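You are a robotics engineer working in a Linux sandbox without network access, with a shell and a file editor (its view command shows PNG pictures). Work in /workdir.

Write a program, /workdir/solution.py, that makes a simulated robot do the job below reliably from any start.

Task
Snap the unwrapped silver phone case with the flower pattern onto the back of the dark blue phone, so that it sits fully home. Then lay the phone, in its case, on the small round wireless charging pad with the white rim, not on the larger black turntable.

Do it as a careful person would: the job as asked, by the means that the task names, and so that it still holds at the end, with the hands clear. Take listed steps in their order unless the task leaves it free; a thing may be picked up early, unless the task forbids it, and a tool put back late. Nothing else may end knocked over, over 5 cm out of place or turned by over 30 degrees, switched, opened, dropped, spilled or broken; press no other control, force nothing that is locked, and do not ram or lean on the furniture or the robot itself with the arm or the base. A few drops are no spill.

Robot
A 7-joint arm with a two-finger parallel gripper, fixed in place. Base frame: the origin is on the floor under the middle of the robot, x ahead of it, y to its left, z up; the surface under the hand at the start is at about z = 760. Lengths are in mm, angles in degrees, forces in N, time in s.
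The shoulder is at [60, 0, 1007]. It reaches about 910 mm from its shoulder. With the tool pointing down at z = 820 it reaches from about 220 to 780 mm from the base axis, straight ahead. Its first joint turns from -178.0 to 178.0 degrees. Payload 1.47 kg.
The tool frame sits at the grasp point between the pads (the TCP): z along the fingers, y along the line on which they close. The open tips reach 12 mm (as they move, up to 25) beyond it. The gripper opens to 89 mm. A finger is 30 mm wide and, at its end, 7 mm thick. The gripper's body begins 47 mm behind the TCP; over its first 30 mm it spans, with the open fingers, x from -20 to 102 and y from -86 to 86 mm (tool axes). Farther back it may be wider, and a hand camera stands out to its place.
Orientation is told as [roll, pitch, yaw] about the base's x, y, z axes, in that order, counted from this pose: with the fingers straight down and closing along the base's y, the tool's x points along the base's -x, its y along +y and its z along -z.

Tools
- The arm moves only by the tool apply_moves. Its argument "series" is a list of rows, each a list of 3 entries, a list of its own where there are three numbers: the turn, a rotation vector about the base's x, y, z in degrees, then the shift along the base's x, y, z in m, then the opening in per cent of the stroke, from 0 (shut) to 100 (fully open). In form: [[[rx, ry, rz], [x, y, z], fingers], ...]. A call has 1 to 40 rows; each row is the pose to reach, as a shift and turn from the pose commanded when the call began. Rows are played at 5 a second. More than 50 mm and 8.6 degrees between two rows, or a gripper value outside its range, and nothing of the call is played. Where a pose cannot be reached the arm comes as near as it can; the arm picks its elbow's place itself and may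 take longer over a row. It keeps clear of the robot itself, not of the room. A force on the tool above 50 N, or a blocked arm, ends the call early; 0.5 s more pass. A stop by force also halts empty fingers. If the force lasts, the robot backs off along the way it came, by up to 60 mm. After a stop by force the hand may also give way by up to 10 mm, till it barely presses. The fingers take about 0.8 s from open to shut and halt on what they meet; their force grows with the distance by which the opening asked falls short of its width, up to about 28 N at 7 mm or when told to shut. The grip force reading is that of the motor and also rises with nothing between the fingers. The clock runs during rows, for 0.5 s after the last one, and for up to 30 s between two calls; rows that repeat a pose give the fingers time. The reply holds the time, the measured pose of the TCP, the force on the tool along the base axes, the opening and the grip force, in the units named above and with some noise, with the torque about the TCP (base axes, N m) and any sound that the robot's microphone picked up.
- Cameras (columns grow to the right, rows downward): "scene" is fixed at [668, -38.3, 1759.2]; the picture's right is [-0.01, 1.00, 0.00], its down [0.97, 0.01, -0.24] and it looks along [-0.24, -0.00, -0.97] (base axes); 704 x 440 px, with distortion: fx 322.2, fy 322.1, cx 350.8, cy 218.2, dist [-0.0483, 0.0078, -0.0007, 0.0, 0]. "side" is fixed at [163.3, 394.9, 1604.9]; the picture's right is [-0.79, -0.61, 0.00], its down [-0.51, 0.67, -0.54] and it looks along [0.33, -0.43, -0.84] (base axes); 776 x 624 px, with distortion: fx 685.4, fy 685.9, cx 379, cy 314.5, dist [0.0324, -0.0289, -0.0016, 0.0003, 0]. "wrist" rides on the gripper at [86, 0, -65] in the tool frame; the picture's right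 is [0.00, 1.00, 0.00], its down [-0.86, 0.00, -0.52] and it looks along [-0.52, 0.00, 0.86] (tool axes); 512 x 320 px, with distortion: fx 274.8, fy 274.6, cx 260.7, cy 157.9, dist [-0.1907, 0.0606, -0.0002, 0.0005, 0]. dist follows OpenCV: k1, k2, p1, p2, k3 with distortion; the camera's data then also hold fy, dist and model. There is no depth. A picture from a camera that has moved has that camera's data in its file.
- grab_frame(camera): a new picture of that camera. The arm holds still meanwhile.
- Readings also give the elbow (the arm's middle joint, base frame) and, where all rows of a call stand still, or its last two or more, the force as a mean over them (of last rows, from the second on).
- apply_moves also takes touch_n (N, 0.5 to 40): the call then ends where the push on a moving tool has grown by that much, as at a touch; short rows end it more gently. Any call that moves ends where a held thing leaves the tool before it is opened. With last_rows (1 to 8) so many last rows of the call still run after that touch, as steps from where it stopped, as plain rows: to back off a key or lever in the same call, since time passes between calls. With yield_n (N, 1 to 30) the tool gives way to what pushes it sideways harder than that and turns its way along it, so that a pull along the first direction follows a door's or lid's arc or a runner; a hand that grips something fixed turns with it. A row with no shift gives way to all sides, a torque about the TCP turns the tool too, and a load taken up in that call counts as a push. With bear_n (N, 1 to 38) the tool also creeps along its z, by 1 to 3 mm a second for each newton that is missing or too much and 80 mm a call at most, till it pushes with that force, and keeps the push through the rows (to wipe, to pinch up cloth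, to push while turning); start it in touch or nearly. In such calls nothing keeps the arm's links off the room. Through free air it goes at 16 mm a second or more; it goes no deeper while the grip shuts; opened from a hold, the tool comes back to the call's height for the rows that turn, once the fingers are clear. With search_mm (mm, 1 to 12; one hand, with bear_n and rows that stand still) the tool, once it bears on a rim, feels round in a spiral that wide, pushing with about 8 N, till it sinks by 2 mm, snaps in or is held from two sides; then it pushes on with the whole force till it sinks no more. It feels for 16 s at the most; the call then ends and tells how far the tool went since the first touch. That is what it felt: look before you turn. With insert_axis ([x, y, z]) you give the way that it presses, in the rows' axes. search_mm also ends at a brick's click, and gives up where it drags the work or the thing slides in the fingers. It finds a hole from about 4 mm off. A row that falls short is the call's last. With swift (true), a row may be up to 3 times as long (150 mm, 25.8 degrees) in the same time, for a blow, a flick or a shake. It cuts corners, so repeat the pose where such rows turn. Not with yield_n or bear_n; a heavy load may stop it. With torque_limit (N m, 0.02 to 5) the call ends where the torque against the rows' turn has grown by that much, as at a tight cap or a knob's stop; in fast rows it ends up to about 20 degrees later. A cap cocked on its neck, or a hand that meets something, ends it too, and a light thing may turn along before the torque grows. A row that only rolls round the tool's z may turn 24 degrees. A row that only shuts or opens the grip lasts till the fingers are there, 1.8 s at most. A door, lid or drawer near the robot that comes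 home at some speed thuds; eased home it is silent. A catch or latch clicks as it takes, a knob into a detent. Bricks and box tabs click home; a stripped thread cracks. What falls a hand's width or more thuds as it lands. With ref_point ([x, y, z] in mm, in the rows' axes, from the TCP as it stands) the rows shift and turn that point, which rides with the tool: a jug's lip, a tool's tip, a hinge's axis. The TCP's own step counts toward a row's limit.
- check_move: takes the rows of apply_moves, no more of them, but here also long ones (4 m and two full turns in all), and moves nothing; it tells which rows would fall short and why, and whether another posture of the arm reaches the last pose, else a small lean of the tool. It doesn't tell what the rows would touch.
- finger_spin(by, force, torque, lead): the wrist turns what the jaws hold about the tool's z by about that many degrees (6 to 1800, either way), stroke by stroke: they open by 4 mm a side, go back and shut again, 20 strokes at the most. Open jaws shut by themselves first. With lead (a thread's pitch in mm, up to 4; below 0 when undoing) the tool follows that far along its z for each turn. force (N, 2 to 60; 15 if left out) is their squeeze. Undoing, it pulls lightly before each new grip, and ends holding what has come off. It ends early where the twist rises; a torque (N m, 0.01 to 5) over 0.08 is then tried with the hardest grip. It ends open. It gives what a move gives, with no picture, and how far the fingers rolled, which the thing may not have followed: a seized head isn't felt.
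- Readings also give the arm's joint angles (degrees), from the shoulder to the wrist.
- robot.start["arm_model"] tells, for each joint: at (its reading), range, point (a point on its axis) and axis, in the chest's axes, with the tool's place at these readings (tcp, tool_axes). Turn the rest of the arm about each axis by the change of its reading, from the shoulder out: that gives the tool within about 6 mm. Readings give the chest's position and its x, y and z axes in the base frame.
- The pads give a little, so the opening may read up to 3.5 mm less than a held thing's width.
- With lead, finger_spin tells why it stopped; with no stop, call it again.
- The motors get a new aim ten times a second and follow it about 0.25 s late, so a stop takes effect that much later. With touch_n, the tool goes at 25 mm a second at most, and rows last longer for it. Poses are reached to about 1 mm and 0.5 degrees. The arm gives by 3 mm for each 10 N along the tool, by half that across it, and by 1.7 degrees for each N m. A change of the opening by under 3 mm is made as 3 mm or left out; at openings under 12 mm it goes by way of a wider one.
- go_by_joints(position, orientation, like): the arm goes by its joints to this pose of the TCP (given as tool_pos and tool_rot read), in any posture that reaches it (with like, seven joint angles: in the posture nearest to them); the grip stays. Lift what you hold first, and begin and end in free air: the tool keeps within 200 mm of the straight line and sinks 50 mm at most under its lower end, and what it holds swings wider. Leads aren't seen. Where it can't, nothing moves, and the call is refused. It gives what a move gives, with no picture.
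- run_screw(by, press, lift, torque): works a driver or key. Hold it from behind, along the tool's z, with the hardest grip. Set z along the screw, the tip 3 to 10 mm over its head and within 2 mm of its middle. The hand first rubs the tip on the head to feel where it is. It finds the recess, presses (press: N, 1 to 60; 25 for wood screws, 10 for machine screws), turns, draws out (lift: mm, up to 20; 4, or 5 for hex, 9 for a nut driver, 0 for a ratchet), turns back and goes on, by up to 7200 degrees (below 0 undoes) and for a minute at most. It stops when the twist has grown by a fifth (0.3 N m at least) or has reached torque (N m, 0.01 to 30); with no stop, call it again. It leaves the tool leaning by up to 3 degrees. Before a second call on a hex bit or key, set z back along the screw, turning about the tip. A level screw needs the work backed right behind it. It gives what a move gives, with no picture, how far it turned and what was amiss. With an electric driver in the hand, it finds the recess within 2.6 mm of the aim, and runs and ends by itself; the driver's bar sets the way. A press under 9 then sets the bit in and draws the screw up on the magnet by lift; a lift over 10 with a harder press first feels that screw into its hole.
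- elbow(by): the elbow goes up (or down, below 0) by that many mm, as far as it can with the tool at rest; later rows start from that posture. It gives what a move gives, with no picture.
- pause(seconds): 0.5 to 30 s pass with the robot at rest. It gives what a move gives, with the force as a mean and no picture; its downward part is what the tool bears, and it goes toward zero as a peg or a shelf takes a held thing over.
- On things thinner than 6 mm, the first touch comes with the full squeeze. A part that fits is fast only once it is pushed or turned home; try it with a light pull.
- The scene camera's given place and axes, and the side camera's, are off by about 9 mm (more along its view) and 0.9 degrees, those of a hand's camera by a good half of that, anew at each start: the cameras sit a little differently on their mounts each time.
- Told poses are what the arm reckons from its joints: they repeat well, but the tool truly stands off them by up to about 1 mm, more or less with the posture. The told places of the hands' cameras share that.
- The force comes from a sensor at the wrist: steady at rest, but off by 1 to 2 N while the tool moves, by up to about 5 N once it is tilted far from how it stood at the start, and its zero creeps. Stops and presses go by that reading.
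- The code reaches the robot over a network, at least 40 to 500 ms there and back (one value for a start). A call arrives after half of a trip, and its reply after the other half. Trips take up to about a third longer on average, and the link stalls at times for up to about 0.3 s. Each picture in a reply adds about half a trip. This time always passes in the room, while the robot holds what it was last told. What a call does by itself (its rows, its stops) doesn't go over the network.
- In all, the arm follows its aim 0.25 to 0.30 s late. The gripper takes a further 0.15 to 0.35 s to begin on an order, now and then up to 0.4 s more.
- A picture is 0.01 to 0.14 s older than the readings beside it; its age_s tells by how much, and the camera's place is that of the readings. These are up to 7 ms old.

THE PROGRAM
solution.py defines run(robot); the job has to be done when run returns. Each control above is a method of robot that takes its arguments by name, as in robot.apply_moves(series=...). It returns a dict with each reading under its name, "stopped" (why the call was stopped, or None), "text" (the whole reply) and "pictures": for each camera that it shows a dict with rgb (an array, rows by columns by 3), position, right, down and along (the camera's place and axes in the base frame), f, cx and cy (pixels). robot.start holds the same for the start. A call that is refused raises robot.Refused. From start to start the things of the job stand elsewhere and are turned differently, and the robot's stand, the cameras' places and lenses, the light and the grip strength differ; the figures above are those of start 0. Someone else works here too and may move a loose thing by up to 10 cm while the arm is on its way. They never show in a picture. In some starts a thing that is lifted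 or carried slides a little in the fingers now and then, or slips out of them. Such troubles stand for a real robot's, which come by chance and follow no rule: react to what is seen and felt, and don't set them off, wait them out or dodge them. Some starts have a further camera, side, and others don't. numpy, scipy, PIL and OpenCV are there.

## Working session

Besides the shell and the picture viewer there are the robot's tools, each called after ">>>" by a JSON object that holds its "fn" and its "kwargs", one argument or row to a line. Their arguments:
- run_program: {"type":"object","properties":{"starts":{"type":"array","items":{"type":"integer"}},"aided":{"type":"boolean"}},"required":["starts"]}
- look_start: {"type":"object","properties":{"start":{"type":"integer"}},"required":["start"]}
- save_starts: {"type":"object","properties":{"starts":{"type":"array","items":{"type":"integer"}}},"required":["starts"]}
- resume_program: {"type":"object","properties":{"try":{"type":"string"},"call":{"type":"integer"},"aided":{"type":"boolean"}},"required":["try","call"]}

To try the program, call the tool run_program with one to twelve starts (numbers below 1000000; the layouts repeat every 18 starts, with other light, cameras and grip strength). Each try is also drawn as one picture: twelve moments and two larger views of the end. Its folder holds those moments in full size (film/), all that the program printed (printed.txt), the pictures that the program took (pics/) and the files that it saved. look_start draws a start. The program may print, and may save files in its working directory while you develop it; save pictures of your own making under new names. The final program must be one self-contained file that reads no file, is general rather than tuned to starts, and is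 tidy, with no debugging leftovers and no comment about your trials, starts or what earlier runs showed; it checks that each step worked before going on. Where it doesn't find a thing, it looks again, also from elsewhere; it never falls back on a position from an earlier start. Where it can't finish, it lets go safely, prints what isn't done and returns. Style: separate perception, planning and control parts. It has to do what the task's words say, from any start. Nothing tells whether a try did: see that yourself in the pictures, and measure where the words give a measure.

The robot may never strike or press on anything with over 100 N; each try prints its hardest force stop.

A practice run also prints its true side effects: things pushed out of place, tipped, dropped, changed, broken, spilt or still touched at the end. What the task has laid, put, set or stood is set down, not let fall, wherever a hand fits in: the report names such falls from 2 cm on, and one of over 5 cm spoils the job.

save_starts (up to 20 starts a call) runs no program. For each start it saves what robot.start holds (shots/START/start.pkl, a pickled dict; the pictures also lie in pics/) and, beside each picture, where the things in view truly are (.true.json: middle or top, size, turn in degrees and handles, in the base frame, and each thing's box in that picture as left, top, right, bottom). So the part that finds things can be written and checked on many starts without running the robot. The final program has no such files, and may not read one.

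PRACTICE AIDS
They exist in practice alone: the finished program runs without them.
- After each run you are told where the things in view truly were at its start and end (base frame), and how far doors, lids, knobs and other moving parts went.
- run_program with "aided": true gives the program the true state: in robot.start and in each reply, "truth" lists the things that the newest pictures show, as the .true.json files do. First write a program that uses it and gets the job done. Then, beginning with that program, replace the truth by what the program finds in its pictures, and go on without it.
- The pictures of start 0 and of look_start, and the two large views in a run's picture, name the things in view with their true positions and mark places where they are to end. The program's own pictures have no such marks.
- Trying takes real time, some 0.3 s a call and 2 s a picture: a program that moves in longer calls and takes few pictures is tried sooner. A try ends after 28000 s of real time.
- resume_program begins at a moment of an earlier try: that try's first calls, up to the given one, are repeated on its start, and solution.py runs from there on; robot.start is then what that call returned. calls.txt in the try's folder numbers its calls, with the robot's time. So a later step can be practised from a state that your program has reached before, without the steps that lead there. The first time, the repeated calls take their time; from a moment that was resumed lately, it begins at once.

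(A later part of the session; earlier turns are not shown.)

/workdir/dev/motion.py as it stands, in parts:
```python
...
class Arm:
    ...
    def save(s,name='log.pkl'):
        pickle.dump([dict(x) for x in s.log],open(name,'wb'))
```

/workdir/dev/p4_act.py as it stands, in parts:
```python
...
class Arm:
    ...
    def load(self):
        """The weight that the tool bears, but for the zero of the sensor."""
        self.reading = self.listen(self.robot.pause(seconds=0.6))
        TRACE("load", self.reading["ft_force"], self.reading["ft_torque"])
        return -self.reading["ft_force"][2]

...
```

```bash
cd /workdir && python3 - <<'E'
from PIL import Image, ImageDraw
import glob,os
fs=sorted(glob.glob('runs/028_start303/pics/*_wrist.png'))
fs=[f for f in fs if int(os.path.basename(f)[:3])>=39]
W,H=384,240
n=len(fs); cols=4; rows=(n+cols-1)//cols
im=Image.new('RGB',(W*cols,H*rows))
for i,f in enumerate(fs):
    a=Image.open(f).convert('RGB').resize((W,H))
    ImageDraw.Draw(a).text((4,4),os.path.basename(f),fill=(255,0,0))
    im.paste(a,((i%cols)*W,(i//cols)*H))
im.save('/tmp/m303.png'); print(n)
E
ls runs/028_start303/film runs/028_start303/pics | tail -30
```

```text
25
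095_wrist.json
095_wrist.png
098_wrist.json
098_wrist.png
106_wrist.json
106_wrist.png
119_wrist.json
119_wrist.png
120_scene.json
120_scene.png
121_scene.json
121_scene.png
123_wrist.json
123_wrist.png
131_wrist.json
131_wrist.png
134_wrist.json
134_wrist.png
139_wrist.json
139_wrist.png
142_wrist.json
142_wrist.png
145_wrist.json
145_wrist.png
146_scene.json
146_scene.png
148_wrist.json
148_wrist.png
158_wrist.json
158_wrist.png
```

View /tmp/m303.png

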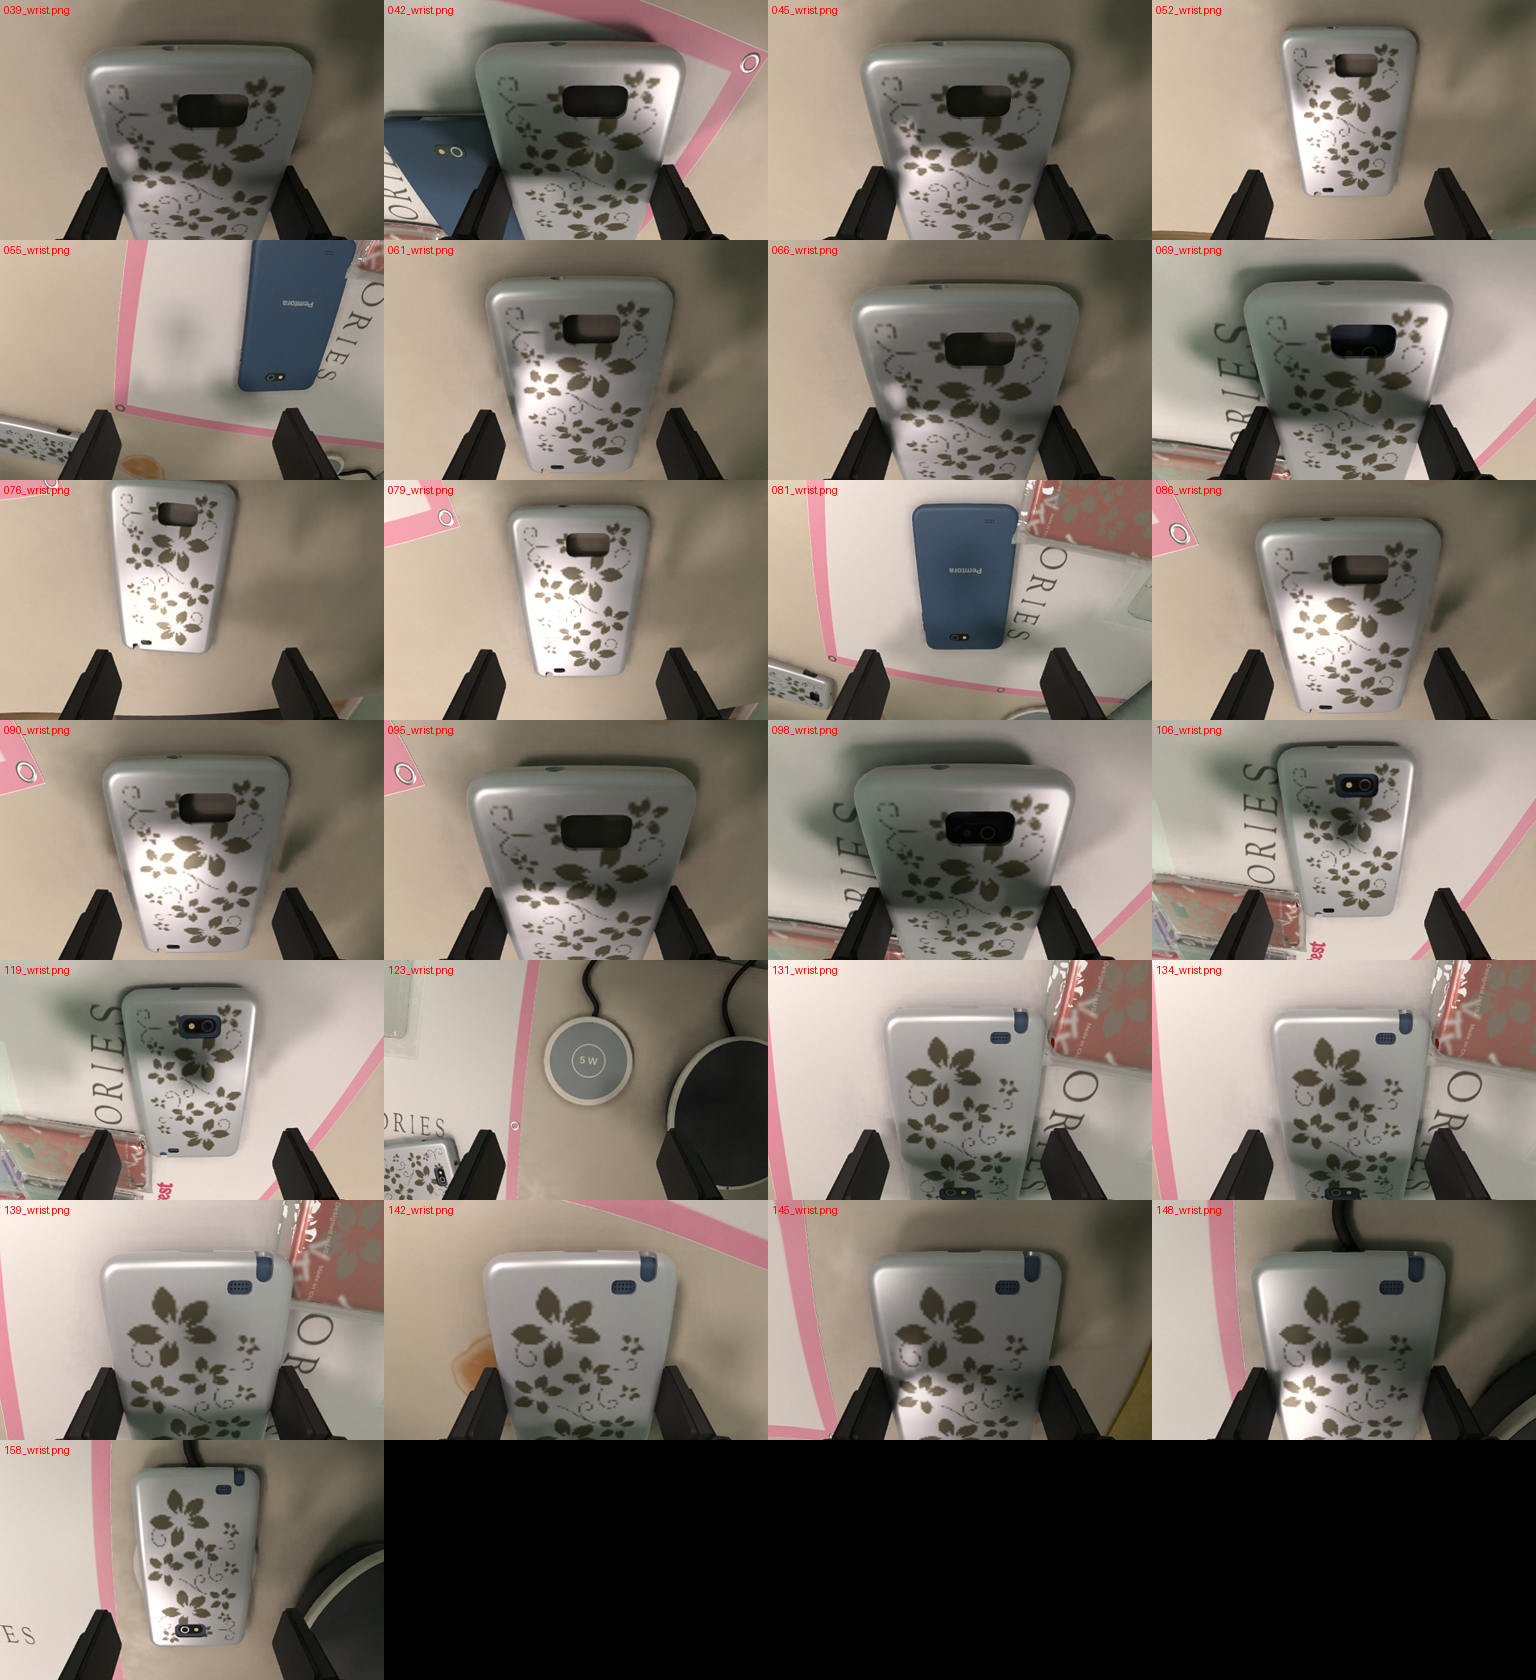

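```bash
cd /workdir && python3 - <<'E'
import json,glob,numpy as np
from PIL import Image
for f in sorted(glob.glob('shots/105/pics/*.true.json')):
    d=json.load(open(f))
    s=json.dumps(d)
    i=s.find('argyle'); print(f, s[i-20:i+200] if i>=0 else None)
P='runs/028_start303/pics/'
ims=[np.asarray(Image.open(P+n).convert('RGB')).astype(int) for n in ('001_scene.png','023_scene.png','120_scene.png','146_scene.png')]
out=[]
for a in ims:
    out.append(a[130:330,360:660])
d=[np.clip(np.abs(a-ims[0])*4,0,255)[130:330,360:660] for a in ims]
im=np.concatenate([np.concatenate(out,1),np.concatenate(d,1)],0).astype('uint8')
Image.fromarray(im).resize((1800,600)).save('/tmp/d303.png')
E
```

```text
shots/105/pics/000_scene.true.json None
shots/105/pics/000_side.true.json None
shots/105/pics/000_wrist.true.json None
```

View /tmp/d303.png

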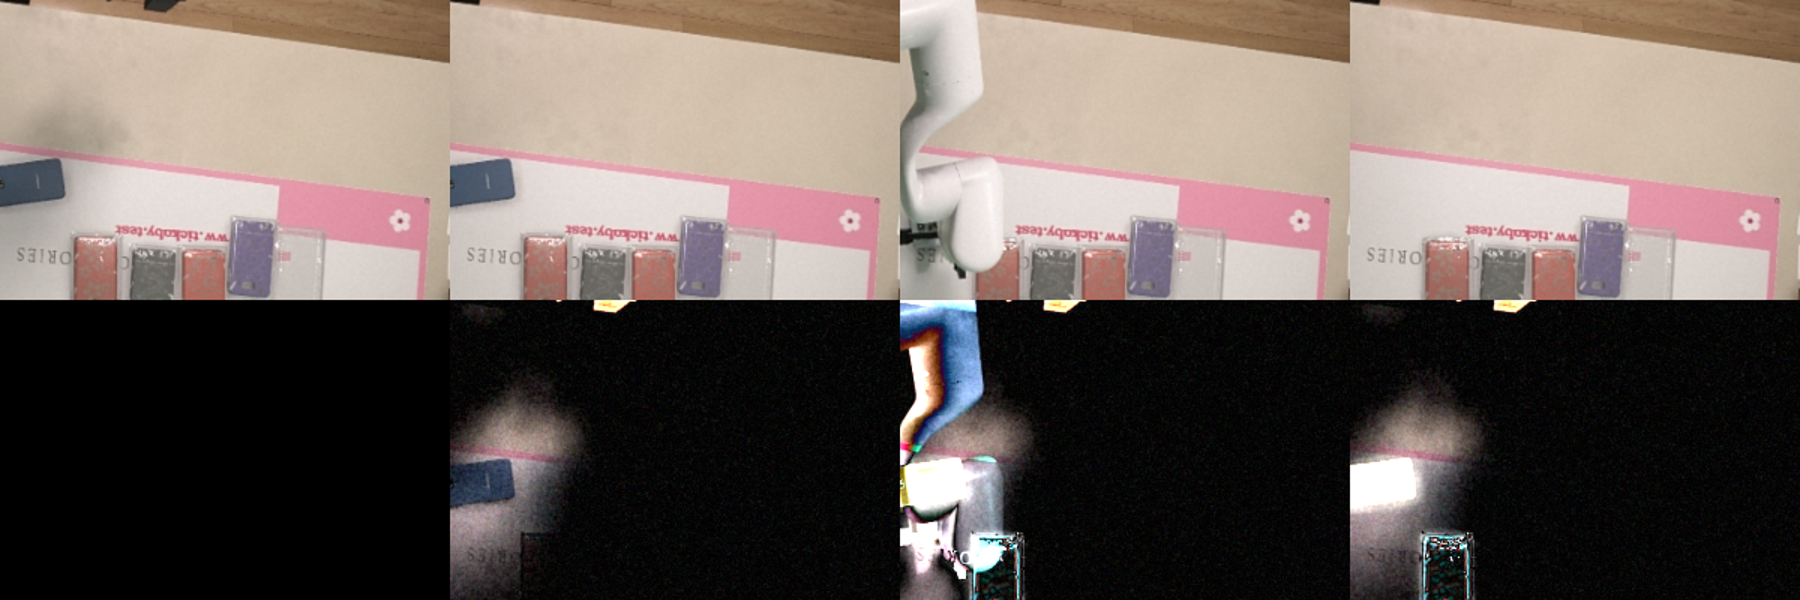

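>>> {"fn": "run_program", "kwargs": {
  "starts": [312,313,314,315,316,317,4021,5533,7777,9104,12345,23456]
}}

```text
start 312: the program ran to its end; ended at 144 s after 88 calls; force stops 0; side effects: none; picture: runs/029_start312/film.png
truly, at the start (base frame, mm): phone middle [285.0, 310.0, 765.0], turned -120.0 degrees; charging pad top [800.0, 80.0, 769.0], turned -90.0 degrees; spray pump middle [525.0, -335.0, 891.0], slid to -0.0 (shut 0.0, open 6.0); microfibre cloth middle [544.0, -152.0, 761.0], its own corners [[468.0, -86.0, 761.0], [479.0, -224.0, 761.0], [616.0, -217.0, 761.0], [605.0, -80.0, 761.0]], 100% lying open; screen cleaner spray middle [525.0, -335.0, 819.0], turned -90.0 degrees; printer 7 key middle [666.0, -258.0, 813.0], slid to -0.0 (shut 0.0, open 2.0); silver flower phone case middle [370.0, 50.0, 766.0], turned -90.0 degrees; printer 8 key middle [666.0, -286.0, 813.0], slid to -0.0 (shut 0.0, open 2.0); printer 4 key middle [691.0, -258.0, 813.0], slid to -0.0 (shut 0.0, open 2.0); printer 9 key middle [666.0, -314.0, 813.0], slid to -0.0 (shut 0.0, open 2.0); turntable power key middle [682.0, -95.0, 776.0], slid to -0.0 (shut 0.0, open 2.0); printer 5 key middle [691.0, -286.0, 813.0], slid to -0.0 (shut 0.0, open 2.0); printer print key middle [666.0, -342.0, 813.0], slid to -0.0 (shut 0.0, open 2.0); printer 1 key middle [716.0, -258.0, 813.0], slid to -0.0 (shut 0.0, open 2.0); printer 6 key middle [691.0, -314.0, 813.0], slid to -0.0 (shut 0.0, open 2.0); printer 2 key middle [716.0, -286.0, 813.0], slid to -0.0 (shut 0.0, open 2.0)
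truly, at the end (base frame, mm): phone middle [800.0, 80.0, 774.0], turned -84.0 degrees; charging pad top [800.0, 80.0, 769.0], turned -90.0 degrees; silver flower phone case middle [800.0, 80.0, 775.0], turned -84.0 degrees; wireless charging pad middle [800.0, 80.0, 764.0], turned -90.0 degrees; wireless charging pad plug middle [954.0, 80.0, 880.0], turned -90.0 degrees; turntable platter middle [760.0, -95.0, 796.0], turned to -0.0 degrees (shut 0.0, open 360.0); wireless charging pad cord middle [916.0, 82.0, 786.0]; display turntable middle [760.0, -95.0, 775.0], turned -90.0 degrees; turntable power key middle [682.0, -95.0, 776.0], slid to -0.0 (shut 0.0, open 2.0); display turntable plug middle [954.0, -95.0, 880.0], turned -90.0 degrees; display turntable cord middle [911.0, -92.0, 785.0]; clear argyle phone case middle [875.0, 359.0, 766.0], turned -88.0 degrees; empty case bag middle [869.0, 357.0, 760.0]; microfibre cloth middle [544.0, -152.0, 761.0], its own corners [[468.0, -86.0, 761.0], [479.0, -224.0, 761.0], [616.0, -217.0, 761.0], [605.0, -80.0, 761.0]], 100% lying open; printer 1 key middle [716.0, -258.0, 813.0], slid to -0.0 (shut 0.0, open 2.0); printer 4 key middle [691.0, -258.0, 813.0], slid to -0.0 (shut 0.0, open 2.0)
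truly, parts that move: spray pump slides from 0 (shut) to 6 (open) mm: -0 at the start, -0 to -0 on the way, -0 at the end; printer 7 key slides from 0 (shut) to 2 (open) mm: -0 at the start, -0 to -0 on the way, -0 at the end; printer 8 key slides from 0 (shut) to 2 (open) mm: -0 at the start, -0 to -0 on the way, -0 at the end; printer 4 key slides from 0 (shut) to 2 (open) mm: -0 at the start, -0 to -0 on the way, -0 at the end; printer 9 key slides from 0 (shut) to 2 (open) mm: -0 at the start, -0 to -0 on the way, -0 at the end; turntable power key slides from 0 (shut) to 2 (open) mm: -0 at the start, -0 to -0 on the way, -0 at the end; printer 5 key slides from 0 (shut) to 2 (open) mm: -0 at the start, -0 to -0 on the way, -0 at the end; printer print key slides from 0 (shut) to 2 (open) mm: -0 at the start, -0 to -0 on the way, -0 at the end
Done: the case is snapped on and the phone lies on the charging pad.

start 313: the program ran to its end; ended at 115 s after 83 calls; force stops 0; side effects: none; picture: runs/029_start313/film.png
truly, at the start (base frame, mm): phone middle [347.0, 281.0, 765.0], turned -78.0 degrees; charging pad top [800.0, 80.0, 769.0], turned -90.0 degrees; silver flower phone case middle [370.0, 50.0, 766.0], turned -90.0 degrees; red flower phone case middle [716.0, 408.0, 767.0], turned -84.0 degrees; red flower case bag middle [713.0, 407.0, 767.0]; black dragon phone case middle [726.0, 523.0, 767.0], turned -87.0 degrees; black dragon case bag middle [724.0, 523.0, 766.0]
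truly, at the end (base frame, mm): phone middle [800.0, 81.0, 774.0], turned -84.0 degrees; charging pad top [800.0, 80.0, 769.0], turned -90.0 degrees; silver flower phone case middle [800.0, 81.0, 775.0], turned -84.0 degrees; wireless charging pad middle [800.0, 80.0, 764.0], turned -90.0 degrees; wireless charging pad plug middle [954.0, 80.0, 880.0], turned -90.0 degrees; wireless charging pad cord middle [916.0, 82.0, 786.0]; turntable platter middle [760.0, -95.0, 796.0], turned to -0.0 degrees (shut 0.0, open 360.0); display turntable middle [760.0, -95.0, 775.0], turned -90.0 degrees; display turntable cord middle [911.0, -92.0, 785.0]; clear argyle phone case middle [875.0, 359.0, 766.0], turned -88.0 degrees; empty case bag middle [869.0, 357.0, 760.0]; microfibre cloth middle [544.0, -152.0, 761.0], its own corners [[468.0, -86.0, 761.0], [479.0, -224.0, 761.0], [616.0, -217.0, 761.0], [605.0, -80.0, 761.0]], 100% lying open; printer 1 key middle [716.0, -258.0, 813.0], slid to -0.0 (shut 0.0, open 2.0); printer 4 key middle [691.0, -258.0, 813.0], slid to -0.0 (shut 0.0, open 2.0); red flower phone case middle [716.0, 408.0, 767.0], turned -84.0 degrees; red flower case bag middle [713.0, 407.0, 767.0]
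truly, parts that move: turntable power key slides from 0 (shut) to 2 (open) mm: -0 at the start, -0 to -0 on the way, -0 at the end; spray pump slides from 0 (shut) to 6 (open) mm: -0 at the start, -0 to -0 on the way, -0 at the end; volume down key slides from 0 (shut) to 1 (open) mm: -0 at the start, -0 to -0 on the way, -0 at the end; volume up key slides from 0 (shut) to 1 (open) mm: -0 at the start, -0 to -0 on the way, -0 at the end; turntable platter turns from 0 (shut) to 360 (open) degrees: -0 at the start, -0 to -0 on the way, -0 at the end; printer 7 key slides from 0 (shut) to 2 (open) mm: -0 at the start, -0 to -0 on the way, -0 at the end; printer 4 key slides from 0 (shut) to 2 (open) mm: -0 at the start, -0 to -0 on the way, -0 at the end; printer 8 key slides from 0 (shut) to 2 (open) mm: -0 at the start, -0 to -0 on the way, -0 at the end
Done: the case is snapped on and the phone lies on the charging pad.

start 314: the program ran to its end; ended at 131 s after 83 calls; force stops 0; side effects: none; picture: runs/029_start314/film.png
truly, at the start (base frame, mm): phone middle [536.0, 96.0, 765.0], turned 81.0 degrees; charging pad top [800.0, 130.0, 769.0], turned -90.0 degrees; silver flower phone case middle [370.0, 100.0, 766.0], turned -90.0 degrees; volume up key middle [501.0, 143.0, 764.0], slid to -0.0 (shut 0.0, open 1.0); microfibre cloth middle [544.0, -102.0, 761.0], its own corners [[468.0, -36.0, 761.0], [479.0, -174.0, 761.0], [616.0, -167.0, 761.0], [605.0, -30.0, 761.0]], 100% lying open; turntable power key middle [682.0, -45.0, 776.0], slid to -0.0 (shut 0.0, open 2.0); spray pump middle [525.0, -285.0, 891.0], slid to -0.0 (shut 0.0, open 6.0)
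truly, at the end (base frame, mm): phone middle [801.0, 130.0, 774.0], turned 100.0 degrees; charging pad top [800.0, 130.0, 769.0], turned -90.0 degrees; volume up key middle [752.0, 163.0, 773.0], slid to -0.0 (shut 0.0, open 1.0); silver flower phone case middle [801.0, 130.0, 775.0], turned 100.0 degrees; wireless charging pad middle [800.0, 130.0, 764.0], turned -90.0 degrees; wireless charging pad plug middle [954.0, 130.0, 880.0], turned -90.0 degrees; turntable platter middle [760.0, -45.0, 796.0], turned to -0.0 degrees (shut 0.0, open 360.0); wireless charging pad cord middle [916.0, 132.0, 786.0]; display turntable middle [760.0, -45.0, 775.0], turned -90.0 degrees; display turntable plug middle [954.0, -45.0, 880.0], turned -90.0 degrees; display turntable cord middle [911.0, -42.0, 785.0]; clear argyle phone case middle [875.0, 409.0, 766.0], turned -88.0 degrees; empty case bag middle [869.0, 407.0, 760.0]; microfibre cloth middle [544.0, -102.0, 761.0], its own corners [[468.0, -36.0, 761.0], [479.0, -174.0, 761.0], [616.0, -167.0, 761.0], [605.0, -30.0, 761.0]], 100% lying open; printer 1 key middle [716.0, -208.0, 813.0], slid to -0.0 (shut 0.0, open 2.0); printer 4 key middle [691.0, -208.0, 813.0], slid to -0.0 (shut 0.0, open 2.0)
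truly, parts that move: volume up key slides from 0 (shut) to 1 (open) mm: -0 at the start, -0 to -0 on the way, -0 at the end; turntable power key slides from 0 (shut) to 2 (open) mm: -0 at the start, -0 to -0 on the way, -0 at the end; spray pump slides from 0 (shut) to 6 (open) mm: -0 at the start, -0 to -0 on the way, -0 at the end; turntable platter turns from 0 (shut) to 360 (open) degrees: -0 at the start, -0 to -0 on the way, -0 at the end; printer 7 key slides from 0 (shut) to 2 (open) mm: -0 at the start, -0 to -0 on the way, -0 at the end; printer 4 key slides from 0 (shut) to 2 (open) mm: -0 at the start, -0 to -0 on the way, -0 at the end; phone power key slides from 0 (shut) to 1 (open) mm: -0 at the start, -0 to -0 on the way, -0 at the end; printer 8 key slides from 0 (shut) to 2 (open) mm: -0 at the start, -0 to -0 on the way, -0 at the end
Done: the case is snapped on and the phone lies on the charging pad.

start 315: the program ran to its end; ended at 127 s after 88 calls; force stops 0; side effects: none; picture: runs/029_start315/film.png
truly, at the start (base frame, mm): phone middle [379.0, 343.0, 765.0], turned 63.0 degrees; charging pad top [800.0, 130.0, 769.0], turned -90.0 degrees; silver flower phone case middle [370.0, 100.0, 766.0], turned -90.0 degrees
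truly, at the end (base frame, mm): phone middle [801.0, 131.0, 774.0], turned 100.0 degrees; charging pad top [800.0, 130.0, 769.0], turned -90.0 degrees; silver flower phone case middle [801.0, 131.0, 775.0], turned 100.0 degrees; wireless charging pad middle [800.0, 130.0, 764.0], turned -90.0 degrees; wireless charging pad plug middle [954.0, 130.0, 880.0], turned -90.0 degrees; turntable platter middle [760.0, -45.0, 796.0], turned to -0.0 degrees (shut 0.0, open 360.0); wireless charging pad cord middle [916.0, 132.0, 786.0]; display turntable middle [760.0, -45.0, 775.0], turned -90.0 degrees; turntable power key middle [682.0, -45.0, 776.0], slid to -0.0 (shut 0.0, open 2.0); display turntable plug middle [954.0, -45.0, 880.0], turned -90.0 degrees; display turntable cord middle [911.0, -42.0, 785.0]; clear argyle phone case middle [875.0, 409.0, 766.0], turned -88.0 degrees; empty case bag middle [869.0, 407.0, 760.0]; microfibre cloth middle [544.0, -102.0, 761.0], its own corners [[468.0, -36.0, 761.0], [479.0, -174.0, 761.0], [616.0, -167.0, 761.0], [605.0, -30.0, 761.0]], 100% lying open; printer 1 key middle [716.0, -208.0, 813.0], slid to -0.0 (shut 0.0, open 2.0); printer 4 key middle [691.0, -208.0, 813.0], slid to -0.0 (shut 0.0, open 2.0)
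truly, parts that move: turntable power key slides from 0 (shut) to 2 (open) mm: -0 at the start, -0 to -0 on the way, -0 at the end; turntable platter turns from 0 (shut) to 360 (open) degrees: -0 at the start, -0 to -0 on the way, -0 at the end; printer 7 key slides from 0 (shut) to 2 (open) mm: -0 at the start, -0 to -0 on the way, -0 at the end; printer 4 key slides from 0 (shut) to 2 (open) mm: -0 at the start, -0 to -0 on the way, -0 at the end; phone power key slides from 0 (shut) to 1 (open) mm: -0 at the start, -0 to -0 on the way, -0 at the end; printer 8 key slides from 0 (shut) to 2 (open) mm: -0 at the start, -0 to -0 on the way, -0 at the end; printer 1 key slides from 0 (shut) to 2 (open) mm: -0 at the start, -0 to -0 on the way, -0 at the end; printer 2 key slides from 0 (shut) to 2 (open) mm: -0 at the start, -0 to -0 on the way, -0 at the end
Done: the case is snapped on and the phone lies on the charging pad.

start 316: the program ran to its end; ended at 144 s after 84 calls; force stops 0; side effects: none; picture: runs/029_start316/film.png
truly, at the start (base frame, mm): phone middle [437.0, 328.0, 765.0], turned -123.0 degrees; charging pad top [800.0, 80.0, 769.0], turned -90.0 degrees; silver flower phone case middle [370.0, 50.0, 766.0], turned -90.0 degrees
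truly, at the end (base frame, mm): phone middle [800.0, 80.0, 774.0], turned -84.0 degrees; charging pad top [800.0, 80.0, 769.0], turned -90.0 degrees; silver flower phone case middle [800.0, 80.0, 775.0], turned -84.0 degrees; wireless charging pad middle [800.0, 80.0, 764.0], turned -90.0 degrees; wireless charging pad plug middle [954.0, 80.0, 880.0], turned -90.0 degrees; wireless charging pad cord middle [916.0, 82.0, 786.0]; turntable platter middle [760.0, -95.0, 796.0], turned to -0.0 degrees (shut 0.0, open 360.0); display turntable middle [760.0, -95.0, 775.0], turned -90.0 degrees; display turntable plug middle [954.0, -95.0, 880.0], turned -90.0 degrees; display turntable cord middle [911.0, -92.0, 785.0]; clear argyle phone case middle [875.0, 359.0, 766.0], turned -88.0 degrees; empty case bag middle [869.0, 357.0, 760.0]; microfibre cloth middle [544.0, -152.0, 761.0], its own corners [[468.0, -86.0, 761.0], [479.0, -224.0, 761.0], [616.0, -217.0, 761.0], [605.0, -80.0, 761.0]], 100% lying open; printer 1 key middle [716.0, -258.0, 813.0], slid to -0.0 (shut 0.0, open 2.0); printer 4 key middle [691.0, -258.0, 813.0], slid to -0.0 (shut 0.0, open 2.0); red flower phone case middle [716.0, 408.0, 767.0], turned -84.0 degrees
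truly, parts that move: turntable power key slides from 0 (shut) to 2 (open) mm: -0 at the start, -0 to -0 on the way, -0 at the end; spray pump slides from 0 (shut) to 6 (open) mm: -0 at the start, -0 to -0 on the way, -0 at the end; volume up key slides from 0 (shut) to 1 (open) mm: -0 at the start, -0 to -0 on the way, -0 at the end; volume down key slides from 0 (shut) to 1 (open) mm: -0 at the start, -0 to -0 on the way, -0 at the end; turntable platter turns from 0 (shut) to 360 (open) degrees: -0 at the start, -0 to -0 on the way, -0 at the end; printer 7 key slides from 0 (shut) to 2 (open) mm: -0 at the start, -0 to -0 on the way, -0 at the end; printer 4 key slides from 0 (shut) to 2 (open) mm: -0 at the start, -0 to -0 on the way, -0 at the end; printer 8 key slides from 0 (shut) to 2 (open) mm: -0 at the start, -0 to -0 on the way, -0 at the end
Done: the case is snapped on and the phone lies on the charging pad.

start 317: the program ran to its end; ended at 185 s after 118 calls; force stops 0; side effects: none; picture: runs/029_start317/film.png
truly, at the start (base frame, mm): phone middle [249.0, 246.0, 765.0], turned -172.0 degrees; charging pad top [800.0, 30.0, 769.0], turned -90.0 degrees; silver flower phone case middle [370.0, 0.0, 766.0], turned -90.0 degrees; microfibre cloth middle [544.0, -202.0, 761.0], its own corners [[468.0, -136.0, 761.0], [479.0, -274.0, 761.0], [616.0, -267.0, 761.0], [605.0, -130.0, 761.0]], 100% lying open; turntable power key middle [682.0, -145.0, 776.0], slid to -0.0 (shut 0.0, open 2.0); wireless charging pad middle [800.0, 30.0, 764.0], turned -90.0 degrees
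truly, at the end (base frame, mm): phone middle [800.0, 31.0, 774.0], turned 93.0 degrees; charging pad top [800.0, 30.0, 769.0], turned -90.0 degrees; silver flower phone case middle [800.0, 31.0, 775.0], turned 93.0 degrees; wireless charging pad middle [800.0, 30.0, 764.0], turned -90.0 degrees; wireless charging pad plug middle [954.0, 30.0, 880.0], turned -90.0 degrees; wireless charging pad cord middle [915.0, 32.0, 786.0]; turntable platter middle [760.0, -145.0, 796.0], turned to -0.0 degrees (shut 0.0, open 360.0); display turntable middle [760.0, -145.0, 775.0], turned -90.0 degrees; display turntable plug middle [954.0, -145.0, 880.0], turned -90.0 degrees; display turntable cord middle [911.0, -142.0, 785.0]; clear argyle phone case middle [875.0, 309.0, 766.0], turned -88.0 degrees; empty case bag middle [869.0, 307.0, 760.0]; microfibre cloth middle [544.0, -202.0, 761.0], its own corners [[468.0, -136.0, 761.0], [479.0, -274.0, 761.0], [616.0, -267.0, 761.0], [605.0, -130.0, 761.0]], 100% lying open; printer 1 key middle [716.0, -308.0, 813.0], slid to -0.0 (shut 0.0, open 2.0); red flower phone case middle [716.0, 358.0, 767.0], turned -84.0 degrees; printer 4 key middle [691.0, -308.0, 813.0], slid to -0.0 (shut 0.0, open 2.0)
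truly, parts that move: turntable power key slides from 0 (shut) to 2 (open) mm: -0 at the start, -0 to -0 on the way, -0 at the end; spray pump slides from 0 (shut) to 6 (open) mm: -0 at the start, -0 to -0 on the way, -0 at the end; turntable platter turns from 0 (shut) to 360 (open) degrees: -0 at the start, -0 to -0 on the way, -0 at the end; printer 7 key slides from 0 (shut) to 2 (open) mm: -0 at the start, -0 to -0 on the way, -0 at the end; printer 4 key slides from 0 (shut) to 2 (open) mm: -0 at the start, -0 to -0 on the way, -0 at the end; printer 8 key slides from 0 (shut) to 2 (open) mm: -0 at the start, -0 to -0 on the way, -0 at the end; phone power key slides from 0 (shut) to 1 (open) mm: -0 at the start, -0 to -0 on the way, -0 at the end; printer 1 key slides from 0 (shut) to 2 (open) mm: -0 at the start, -0 to -0 on the way, -0 at the end
Setback: stopped in row 3: the held thing left the tool; the commanded pose is now the measured one.
Done: the case is snapped on and the phone lies on the charging pad.

start 4021: the program ran to its end; ended at 116 s after 84 calls; force stops 0; side effects: none; picture: runs/029_start4021/film.png
truly, at the start (base frame, mm): phone middle [347.0, 281.0, 765.0], turned -78.0 degrees; charging pad top [800.0, 80.0, 769.0], turned -90.0 degrees; silver flower phone case middle [370.0, 50.0, 766.0], turned -90.0 degrees
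truly, at the end (base frame, mm): phone middle [800.0, 80.0, 774.0], turned -84.0 degrees; charging pad top [800.0, 80.0, 769.0], turned -90.0 degrees; silver flower phone case middle [800.0, 80.0, 775.0], turned -84.0 degrees; wireless charging pad middle [800.0, 80.0, 764.0], turned -90.0 degrees; wireless charging pad plug middle [954.0, 80.0, 880.0], turned -90.0 degrees; wireless charging pad cord middle [916.0, 82.0, 786.0]; turntable platter middle [760.0, -95.0, 796.0], turned to -0.0 degrees (shut 0.0, open 360.0); display turntable middle [760.0, -95.0, 775.0], turned -90.0 degrees; display turntable plug middle [954.0, -95.0, 880.0], turned -90.0 degrees; display turntable cord middle [911.0, -92.0, 785.0]; clear argyle phone case middle [875.0, 359.0, 766.0], turned -88.0 degrees; empty case bag middle [869.0, 357.0, 760.0]; microfibre cloth middle [544.0, -152.0, 761.0], its own corners [[468.0, -86.0, 761.0], [479.0, -224.0, 761.0], [616.0, -217.0, 761.0], [605.0, -80.0, 761.0]], 100% lying open; printer 1 key middle [716.0, -258.0, 813.0], slid to -0.0 (shut 0.0, open 2.0); printer 4 key middle [691.0, -258.0, 813.0], slid to -0.0 (shut 0.0, open 2.0); red flower phone case middle [716.0, 408.0, 767.0], turned -84.0 degrees
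truly, parts that move: turntable power key slides from 0 (shut) to 2 (open) mm: -0 at the start, -0 to -0 on the way, -0 at the end; spray pump slides from 0 (shut) to 6 (open) mm: -0 at the start, -0 to -0 on the way, -0 at the end; volume down key slides from 0 (shut) to 1 (open) mm: -0 at the start, -0 to -0 on the way, -0 at the end; volume up key slides from 0 (shut) to 1 (open) mm: -0 at the start, -0 to -0 on the way, -0 at the end; turntable platter turns from 0 (shut) to 360 (open) degrees: -0 at the start, -0 to -0 on the way, -0 at the end; printer 7 key slides from 0 (shut) to 2 (open) mm: -0 at the start, -0 to -0 on the way, -0 at the end; printer 4 key slides from 0 (shut) to 2 (open) mm: -0 at the start, -0 to -0 on the way, -0 at the end; printer 8 key slides from 0 (shut) to 2 (open) mm: -0 at the start, -0 to -0 on the way, -0 at the end
Done: the case is snapped on and the phone lies on the charging pad.

start 5533: the program ran to its end; ended at 135 s after 86 calls; force stops 0; side effects: none; picture: runs/029_start5533/film.png
truly, at the start (base frame, mm): phone middle [347.0, 281.0, 765.0], turned -78.0 degrees; charging pad top [800.0, 80.0, 769.0], turned -90.0 degrees; silver flower phone case middle [370.0, 50.0, 766.0], turned -90.0 degrees
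truly, at the end (base frame, mm): phone middle [800.0, 80.0, 774.0], turned -83.0 degrees; charging pad top [800.0, 80.0, 769.0], turned -90.0 degrees; silver flower phone case middle [800.0, 80.0, 775.0], turned -83.0 degrees; wireless charging pad middle [800.0, 80.0, 764.0], turned -90.0 degrees; wireless charging pad plug middle [954.0, 80.0, 880.0], turned -90.0 degrees; wireless charging pad cord middle [915.0, 82.0, 786.0]; turntable platter middle [760.0, -95.0, 796.0], turned to -0.0 degrees (shut 0.0, open 360.0); display turntable middle [760.0, -95.0, 775.0], turned -90.0 degrees; display turntable plug middle [954.0, -95.0, 880.0], turned -90.0 degrees; display turntable cord middle [911.0, -92.0, 785.0]; clear argyle phone case middle [875.0, 359.0, 766.0], turned -88.0 degrees; empty case bag middle [869.0, 357.0, 760.0]; microfibre cloth middle [544.0, -152.0, 761.0], its own corners [[468.0, -86.0, 761.0], [479.0, -224.0, 761.0], [616.0, -217.0, 761.0], [605.0, -80.0, 761.0]], 100% lying open; printer 1 key middle [716.0, -258.0, 813.0], slid to -0.0 (shut 0.0, open 2.0); printer 4 key middle [691.0, -258.0, 813.0], slid to -0.0 (shut 0.0, open 2.0); red flower phone case middle [716.0, 408.0, 767.0], turned -84.0 degrees
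truly, parts that move: spray pump slides from 0 (shut) to 6 (open) mm: -0 at the start, -0 to -0 on the way, -0 at the end; turntable power key slides from 0 (shut) to 2 (open) mm: -0 at the start, -0 to -0 on the way, -0 at the end; volume down key slides from 0 (shut) to 1 (open) mm: -0 at the start, -0 to -0 on the way, -0 at the end; volume up key slides from 0 (shut) to 1 (open) mm: -0 at the start, -0 to -0 on the way, -0 at the end; turntable platter turns from 0 (shut) to 360 (open) degrees: -0 at the start, -0 to -0 on the way, -0 at the end; printer 7 key slides from 0 (shut) to 2 (open) mm: -0 at the start, -0 to -0 on the way, -0 at the end; printer 4 key slides from 0 (shut) to 2 (open) mm: -0 at the start, -0 to -0 on the way, -0 at the end; printer 8 key slides from 0 (shut) to 2 (open) mm: -0 at the start, -0 to -0 on the way, -0 at the end
Done: the case is snapped on and the phone lies on the charging pad.

start 7777: the program ran to its end; ended at 147 s after 85 calls; force stops 1, the hardest at 50 N; side effects: none; picture: runs/029_start7777/film.png
truly, at the start (base frame, mm): phone middle [414.0, 344.0, 765.0], turned -124.0 degrees; charging pad top [850.0, 30.0, 769.0], turned -90.0 degrees; silver flower phone case middle [420.0, 0.0, 766.0], turned -90.0 degrees
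truly, at the end (base frame, mm): phone middle [851.0, 30.0, 774.0], turned -88.0 degrees; charging pad top [850.0, 30.0, 769.0], turned -90.0 degrees; silver flower phone case middle [851.0, 30.0, 775.0], turned -88.0 degrees; wireless charging pad middle [850.0, 30.0, 764.0], turned -90.0 degrees; turntable platter middle [810.0, -145.0, 796.0], turned to -0.0 degrees (shut 0.0, open 360.0); wireless charging pad plug middle [1004.0, 30.0, 880.0], turned -90.0 degrees; wireless charging pad cord middle [966.0, 32.0, 786.0]; display turntable middle [810.0, -145.0, 775.0], turned -90.0 degrees; turntable power key middle [732.0, -145.0, 776.0], slid to -0.0 (shut 0.0, open 2.0); display turntable plug middle [1004.0, -145.0, 880.0], turned -90.0 degrees; display turntable cord middle [961.0, -142.0, 785.0]; microfibre cloth middle [594.0, -202.0, 761.0], its own corners [[518.0, -136.0, 761.0], [529.0, -273.0, 761.0], [666.0, -267.0, 761.0], [655.0, -130.0, 761.0]], 100% lying open; clear argyle phone case middle [925.0, 309.0, 766.0], turned -88.0 degrees; empty case bag middle [919.0, 307.0, 760.0]; printer 1 key middle [766.0, -308.0, 813.0], slid to -0.0 (shut 0.0, open 2.0); printer 4 key middle [741.0, -308.0, 813.0], slid to -0.0 (shut 0.0, open 2.0)
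truly, parts that move: turntable power key slides from 0 (shut) to 2 (open) mm: -0 at the start, -0 to -0 on the way, -0 at the end; spray pump slides from 0 (shut) to 6 (open) mm: -0 at the start, -0 to -0 on the way, -0 at the end; turntable platter turns from 0 (shut) to 360 (open) degrees: -0 at the start, -0 to -0 on the way, -0 at the end; printer 7 key slides from 0 (shut) to 2 (open) mm: -0 at the start, -0 to -0 on the way, -0 at the end; printer 4 key slides from 0 (shut) to 2 (open) mm: -0 at the start, -0 to -0 on the way, -0 at the end; printer 8 key slides from 0 (shut) to 2 (open) mm: -0 at the start, -0 to -0 on the way, -0 at the end; phone power key slides from 0 (shut) to 1 (open) mm: -0 at the start, -0 to -0 on the way, -0 at the end; printer 1 key slides from 0 (shut) to 2 (open) mm: -0 at the start, -0 to -0 on the way, -0 at the end
Done: the case is snapped on and the phone lies on the charging pad.

start 9104: the program ran to its end; ended at 133 s after 81 calls; force stops 0; side effects: none; picture: runs/029_start9104/film.png
truly, at the start (base frame, mm): phone middle [331.0, 248.0, 765.0], turned 49.0 degrees; charging pad top [800.0, 130.0, 769.0], turned -90.0 degrees; silver flower phone case middle [370.0, 100.0, 766.0], turned -90.0 degrees; red flower phone case middle [716.0, 458.0, 767.0], turned -84.0 degrees; red flower case bag middle [713.0, 457.0, 767.0]; wireless charging pad middle [800.0, 130.0, 764.0], turned -90.0 degrees
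truly, at the end (base frame, mm): phone middle [801.0, 130.0, 774.0], turned 100.0 degrees; charging pad top [800.0, 130.0, 769.0], turned -90.0 degrees; silver flower phone case middle [801.0, 130.0, 775.0], turned 100.0 degrees; wireless charging pad middle [800.0, 130.0, 764.0], turned -90.0 degrees; wireless charging pad plug middle [954.0, 130.0, 880.0], turned -90.0 degrees; turntable platter middle [760.0, -45.0, 796.0], turned to -0.0 degrees (shut 0.0, open 360.0); wireless charging pad cord middle [916.0, 132.0, 786.0]; display turntable middle [760.0, -45.0, 775.0], turned -90.0 degrees; display turntable plug middle [954.0, -45.0, 880.0], turned -90.0 degrees; display turntable cord middle [911.0, -42.0, 785.0]; clear argyle phone case middle [875.0, 409.0, 766.0], turned -88.0 degrees; empty case bag middle [869.0, 407.0, 760.0]; microfibre cloth middle [544.0, -102.0, 761.0], its own corners [[468.0, -36.0, 761.0], [479.0, -174.0, 761.0], [616.0, -167.0, 761.0], [605.0, -30.0, 761.0]], 100% lying open; printer 1 key middle [716.0, -208.0, 813.0], slid to -0.0 (shut 0.0, open 2.0); printer 4 key middle [691.0, -208.0, 813.0], slid to -0.0 (shut 0.0, open 2.0); printer 7 key middle [666.0, -208.0, 813.0], slid to -0.0 (shut 0.0, open 2.0)
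truly, parts that move: turntable power key slides from 0 (shut) to 2 (open) mm: -0 at the start, -0 to -0 on the way, -0 at the end; spray pump slides from 0 (shut) to 6 (open) mm: -0 at the start, -0 to -0 on the way, -0 at the end; turntable platter turns from 0 (shut) to 360 (open) degrees: -0 at the start, -0 to -0 on the way, -0 at the end; printer 7 key slides from 0 (shut) to 2 (open) mm: -0 at the start, -0 to -0 on the way, -0 at the end; printer 4 key slides from 0 (shut) to 2 (open) mm: -0 at the start, -0 to -0 on the way, -0 at the end; printer 8 key slides from 0 (shut) to 2 (open) mm: -0 at the start, -0 to -0 on the way, -0 at the end; phone power key slides from 0 (shut) to 1 (open) mm: -0 at the start, -0 to -0 on the way, -0 at the end; printer 1 key slides from 0 (shut) to 2 (open) mm: -0 at the start, -0 to -0 on the way, -0 at the end
Done: the case is snapped on and the phone lies on the charging pad.

start 12345: the program ran to its end; ended at 156 s after 90 calls; force stops 0; side effects: none; picture: runs/029_start12345/film.png
truly, at the start (base frame, mm): phone middle [553.0, 253.0, 765.0], turned -165.0 degrees; charging pad top [800.0, 80.0, 769.0], turned -90.0 degrees; silver flower phone case middle [370.0, 50.0, 766.0], turned -90.0 degrees; microfibre cloth middle [544.0, -152.0, 761.0], its own corners [[468.0, -86.0, 761.0], [479.0, -224.0, 761.0], [616.0, -217.0, 761.0], [605.0, -80.0, 761.0]], 100% lying open; turntable power key middle [682.0, -95.0, 776.0], slid to -0.0 (shut 0.0, open 2.0); turntable platter middle [760.0, -95.0, 796.0], turned to -0.0 degrees (shut 0.0, open 360.0); display turntable middle [760.0, -95.0, 775.0], turned -90.0 degrees; spray pump middle [525.0, -335.0, 891.0], slid to -0.0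 (shut 0.0, open 6.0); printer 7 key middle [666.0, -258.0, 813.0], slid to -0.0 (shut 0.0, open 2.0); printer 4 key middle [691.0, -258.0, 813.0], slid to -0.0 (shut 0.0, open 2.0); wireless charging pad middle [800.0, 80.0, 764.0], turned -90.0 degrees; printer 8 key middle [666.0, -286.0, 813.0], slid to -0.0 (shut 0.0, open 2.0); printer 1 key middle [716.0, -258.0, 813.0], slid to -0.0 (shut 0.0, open 2.0); screen cleaner spray middle [525.0, -335.0, 819.0], turned -90.0 degrees; printer 5 key middle [691.0, -286.0, 813.0], slid to -0.0 (shut 0.0, open 2.0); printer 9 key middle [666.0, -314.0, 813.0], slid to -0.0 (shut 0.0, open 2.0)
truly, at the end (base frame, mm): phone middle [800.0, 80.0, 774.0], turned 96.0 degrees; charging pad top [800.0, 80.0, 769.0], turned -90.0 degrees; silver flower phone case middle [800.0, 80.0, 775.0], turned 96.0 degrees; wireless charging pad middle [800.0, 80.0, 764.0], turned -90.0 degrees; wireless charging pad plug middle [954.0, 80.0, 880.0], turned -90.0 degrees; wireless charging pad cord middle [916.0, 82.0, 786.0]; turntable platter middle [760.0, -95.0, 796.0], turned to -0.0 degrees (shut 0.0, open 360.0); display turntable middle [760.0, -95.0, 775.0], turned -90.0 degrees; display turntable plug middle [954.0, -95.0, 880.0], turned -90.0 degrees; display turntable cord middle [911.0, -92.0, 785.0]; clear argyle phone case middle [875.0, 359.0, 766.0], turned -88.0 degrees; empty case bag middle [869.0, 357.0, 760.0]; microfibre cloth middle [544.0, -152.0, 761.0], its own corners [[468.0, -86.0, 761.0], [479.0, -224.0, 761.0], [616.0, -217.0, 761.0], [605.0, -80.0, 761.0]], 100% lying open; printer 1 key middle [716.0, -258.0, 813.0], slid to -0.0 (shut 0.0, open 2.0); printer 4 key middle [691.0, -258.0, 813.0], slid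 to -0.0 (shut 0.0, open 2.0); red flower phone case middle [716.0, 408.0, 767.0], turned -84.0 degrees
truly, parts that move: turntable power key slides from 0 (shut) to 2 (open) mm: -0 at the start, -0 to -0 on the way, -0 at the end; turntable platter turns from 0 (shut) to 360 (open) degrees: -0 at the start, -0 to -0 on the way, -0 at the end; spray pump slides from 0 (shut) to 6 (open) mm: -0 at the start, -0 to -0 on the way, -0 at the end; printer 7 key slides from 0 (shut) to 2 (open) mm: -0 at the start, -0 to -0 on the way, -0 at the end; printer 4 key slides from 0 (shut) to 2 (open) mm: -0 at the start, -0 to -0 on the way, -0 at the end; printer 8 key slides from 0 (shut) to 2 (open) mm: -0 at the start, -0 to -0 on the way, -0 at the end; printer 1 key slides from 0 (shut) to 2 (open) mm: -0 at the start, -0 to -0 on the way, -0 at the end; printer 5 key slides from 0 (shut) to 2 (open) mm: -0 at the start, -0 to -0 on the way, -0 at the end
Done: the case is snapped on and the phone lies on the charging pad.

start 23456: the program ran to its end; ended at 132 s after 84 calls; force stops 0; side effects: none; picture: runs/029_start23456/film.png
truly, at the start (base frame, mm): phone middle [620.0, 64.0, 765.0], turned 29.0 degrees; charging pad top [850.0, 80.0, 769.0], turned -90.0 degrees; spray pump middle [575.0, -335.0, 891.0], slid to -0.0 (shut 0.0, open 6.0); microfibre cloth middle [594.0, -152.0, 761.0], its own corners [[518.0, -86.0, 761.0], [529.0, -224.0, 761.0], [666.0, -217.0, 761.0], [655.0, -80.0, 761.0]], 100% lying open; silver flower phone case middle [420.0, 50.0, 766.0], turned -90.0 degrees; screen cleaner spray middle [575.0, -335.0, 819.0], turned -90.0 degrees; printer 7 key middle [716.0, -258.0, 813.0], slid to -0.0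 (shut 0.0, open 2.0); printer 8 key middle [716.0, -286.0, 813.0], slid to -0.0 (shut 0.0, open 2.0); turntable power key middle [732.0, -95.0, 776.0], slid to -0.0 (shut 0.0, open 2.0); printer 4 key middle [741.0, -258.0, 813.0], slid to -0.0 (shut 0.0, open 2.0); printer 9 key middle [716.0, -314.0, 813.0], slid to -0.0 (shut 0.0, open 2.0); printer 5 key middle [741.0, -286.0, 813.0], slid to -0.0 (shut 0.0, open 2.0); printer print key middle [716.0, -342.0, 813.0], slid to -0.0 (shut 0.0, open 2.0); printer 1 key middle [766.0, -258.0, 813.0], slid to -0.0 (shut 0.0, open 2.0); printer 6 key middle [741.0, -314.0, 813.0], slid to -0.0 (shut 0.0, open 2.0); printer 2 key middle [766.0, -286.0, 813.0], slid to -0.0 (shut 0.0, open 2.0)
truly, at the end (base frame, mm): phone middle [851.0, 80.0, 774.0], turned 96.0 degrees; charging pad top [850.0, 80.0, 769.0], turned -90.0 degrees; silver flower phone case middle [851.0, 80.0, 775.0], turned 96.0 degrees; wireless charging pad middle [850.0, 80.0, 764.0], turned -90.0 degrees; turntable platter middle [810.0, -95.0, 796.0], turned to -0.0 degrees (shut 0.0, open 360.0); wireless charging pad plug middle [1004.0, 80.0, 880.0], turned -90.0 degrees; wireless charging pad cord middle [966.0, 82.0, 786.0]; display turntable middle [810.0, -95.0, 775.0], turned -90.0 degrees; turntable power key middle [732.0, -95.0, 776.0], slid to -0.0 (shut 0.0, open 2.0); display turntable plug middle [1004.0, -95.0, 880.0], turned -90.0 degrees; display turntable cord middle [961.0, -92.0, 785.0]; microfibre cloth middle [594.0, -152.0, 761.0], its own corners [[518.0, -86.0, 761.0], [529.0, -224.0, 761.0], [666.0, -217.0, 761.0], [655.0, -80.0, 761.0]], 100% lying open; clear argyle phone case middle [925.0, 359.0, 766.0], turned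 -88.0 degrees; empty case bag middle [919.0, 357.0, 760.0]; printer 1 key middle [766.0, -258.0, 813.0], slid to -0.0 (shut 0.0, open 2.0); printer 4 key middle [741.0, -258.0, 813.0], slid to -0.0 (shut 0.0, open 2.0)
truly, parts that move: spray pump slides from 0 (shut) to 6 (open) mm: -0 at the start, -0 to -0 on the way, -0 at the end; printer 7 key slides from 0 (shut) to 2 (open) mm: -0 at the start, -0 to -0 on the way, -0 at the end; printer 8 key slides from 0 (shut) to 2 (open) mm: -0 at the start, -0 to -0 on the way, -0 at the end; turntable power key slides from 0 (shut) to 2 (open) mm: -0 at the start, -0 to -0 on the way, -0 at the end; printer 4 key slides from 0 (shut) to 2 (open) mm: -0 at the start, -0 to -0 on the way, -0 at the end; printer 9 key slides from 0 (shut) to 2 (open) mm: -0 at the start, -0 to -0 on the way, -0 at the end; printer 5 key slides from 0 (shut) to 2 (open) mm: -0 at the start, -0 to -0 on the way, -0 at the end; printer print key slides from 0 (shut) to 2 (open) mm: -0 at the start, -0 to -0 on the way, -0 at the end
Done: the case is snapped on and the phone lies on the charging pad.
```

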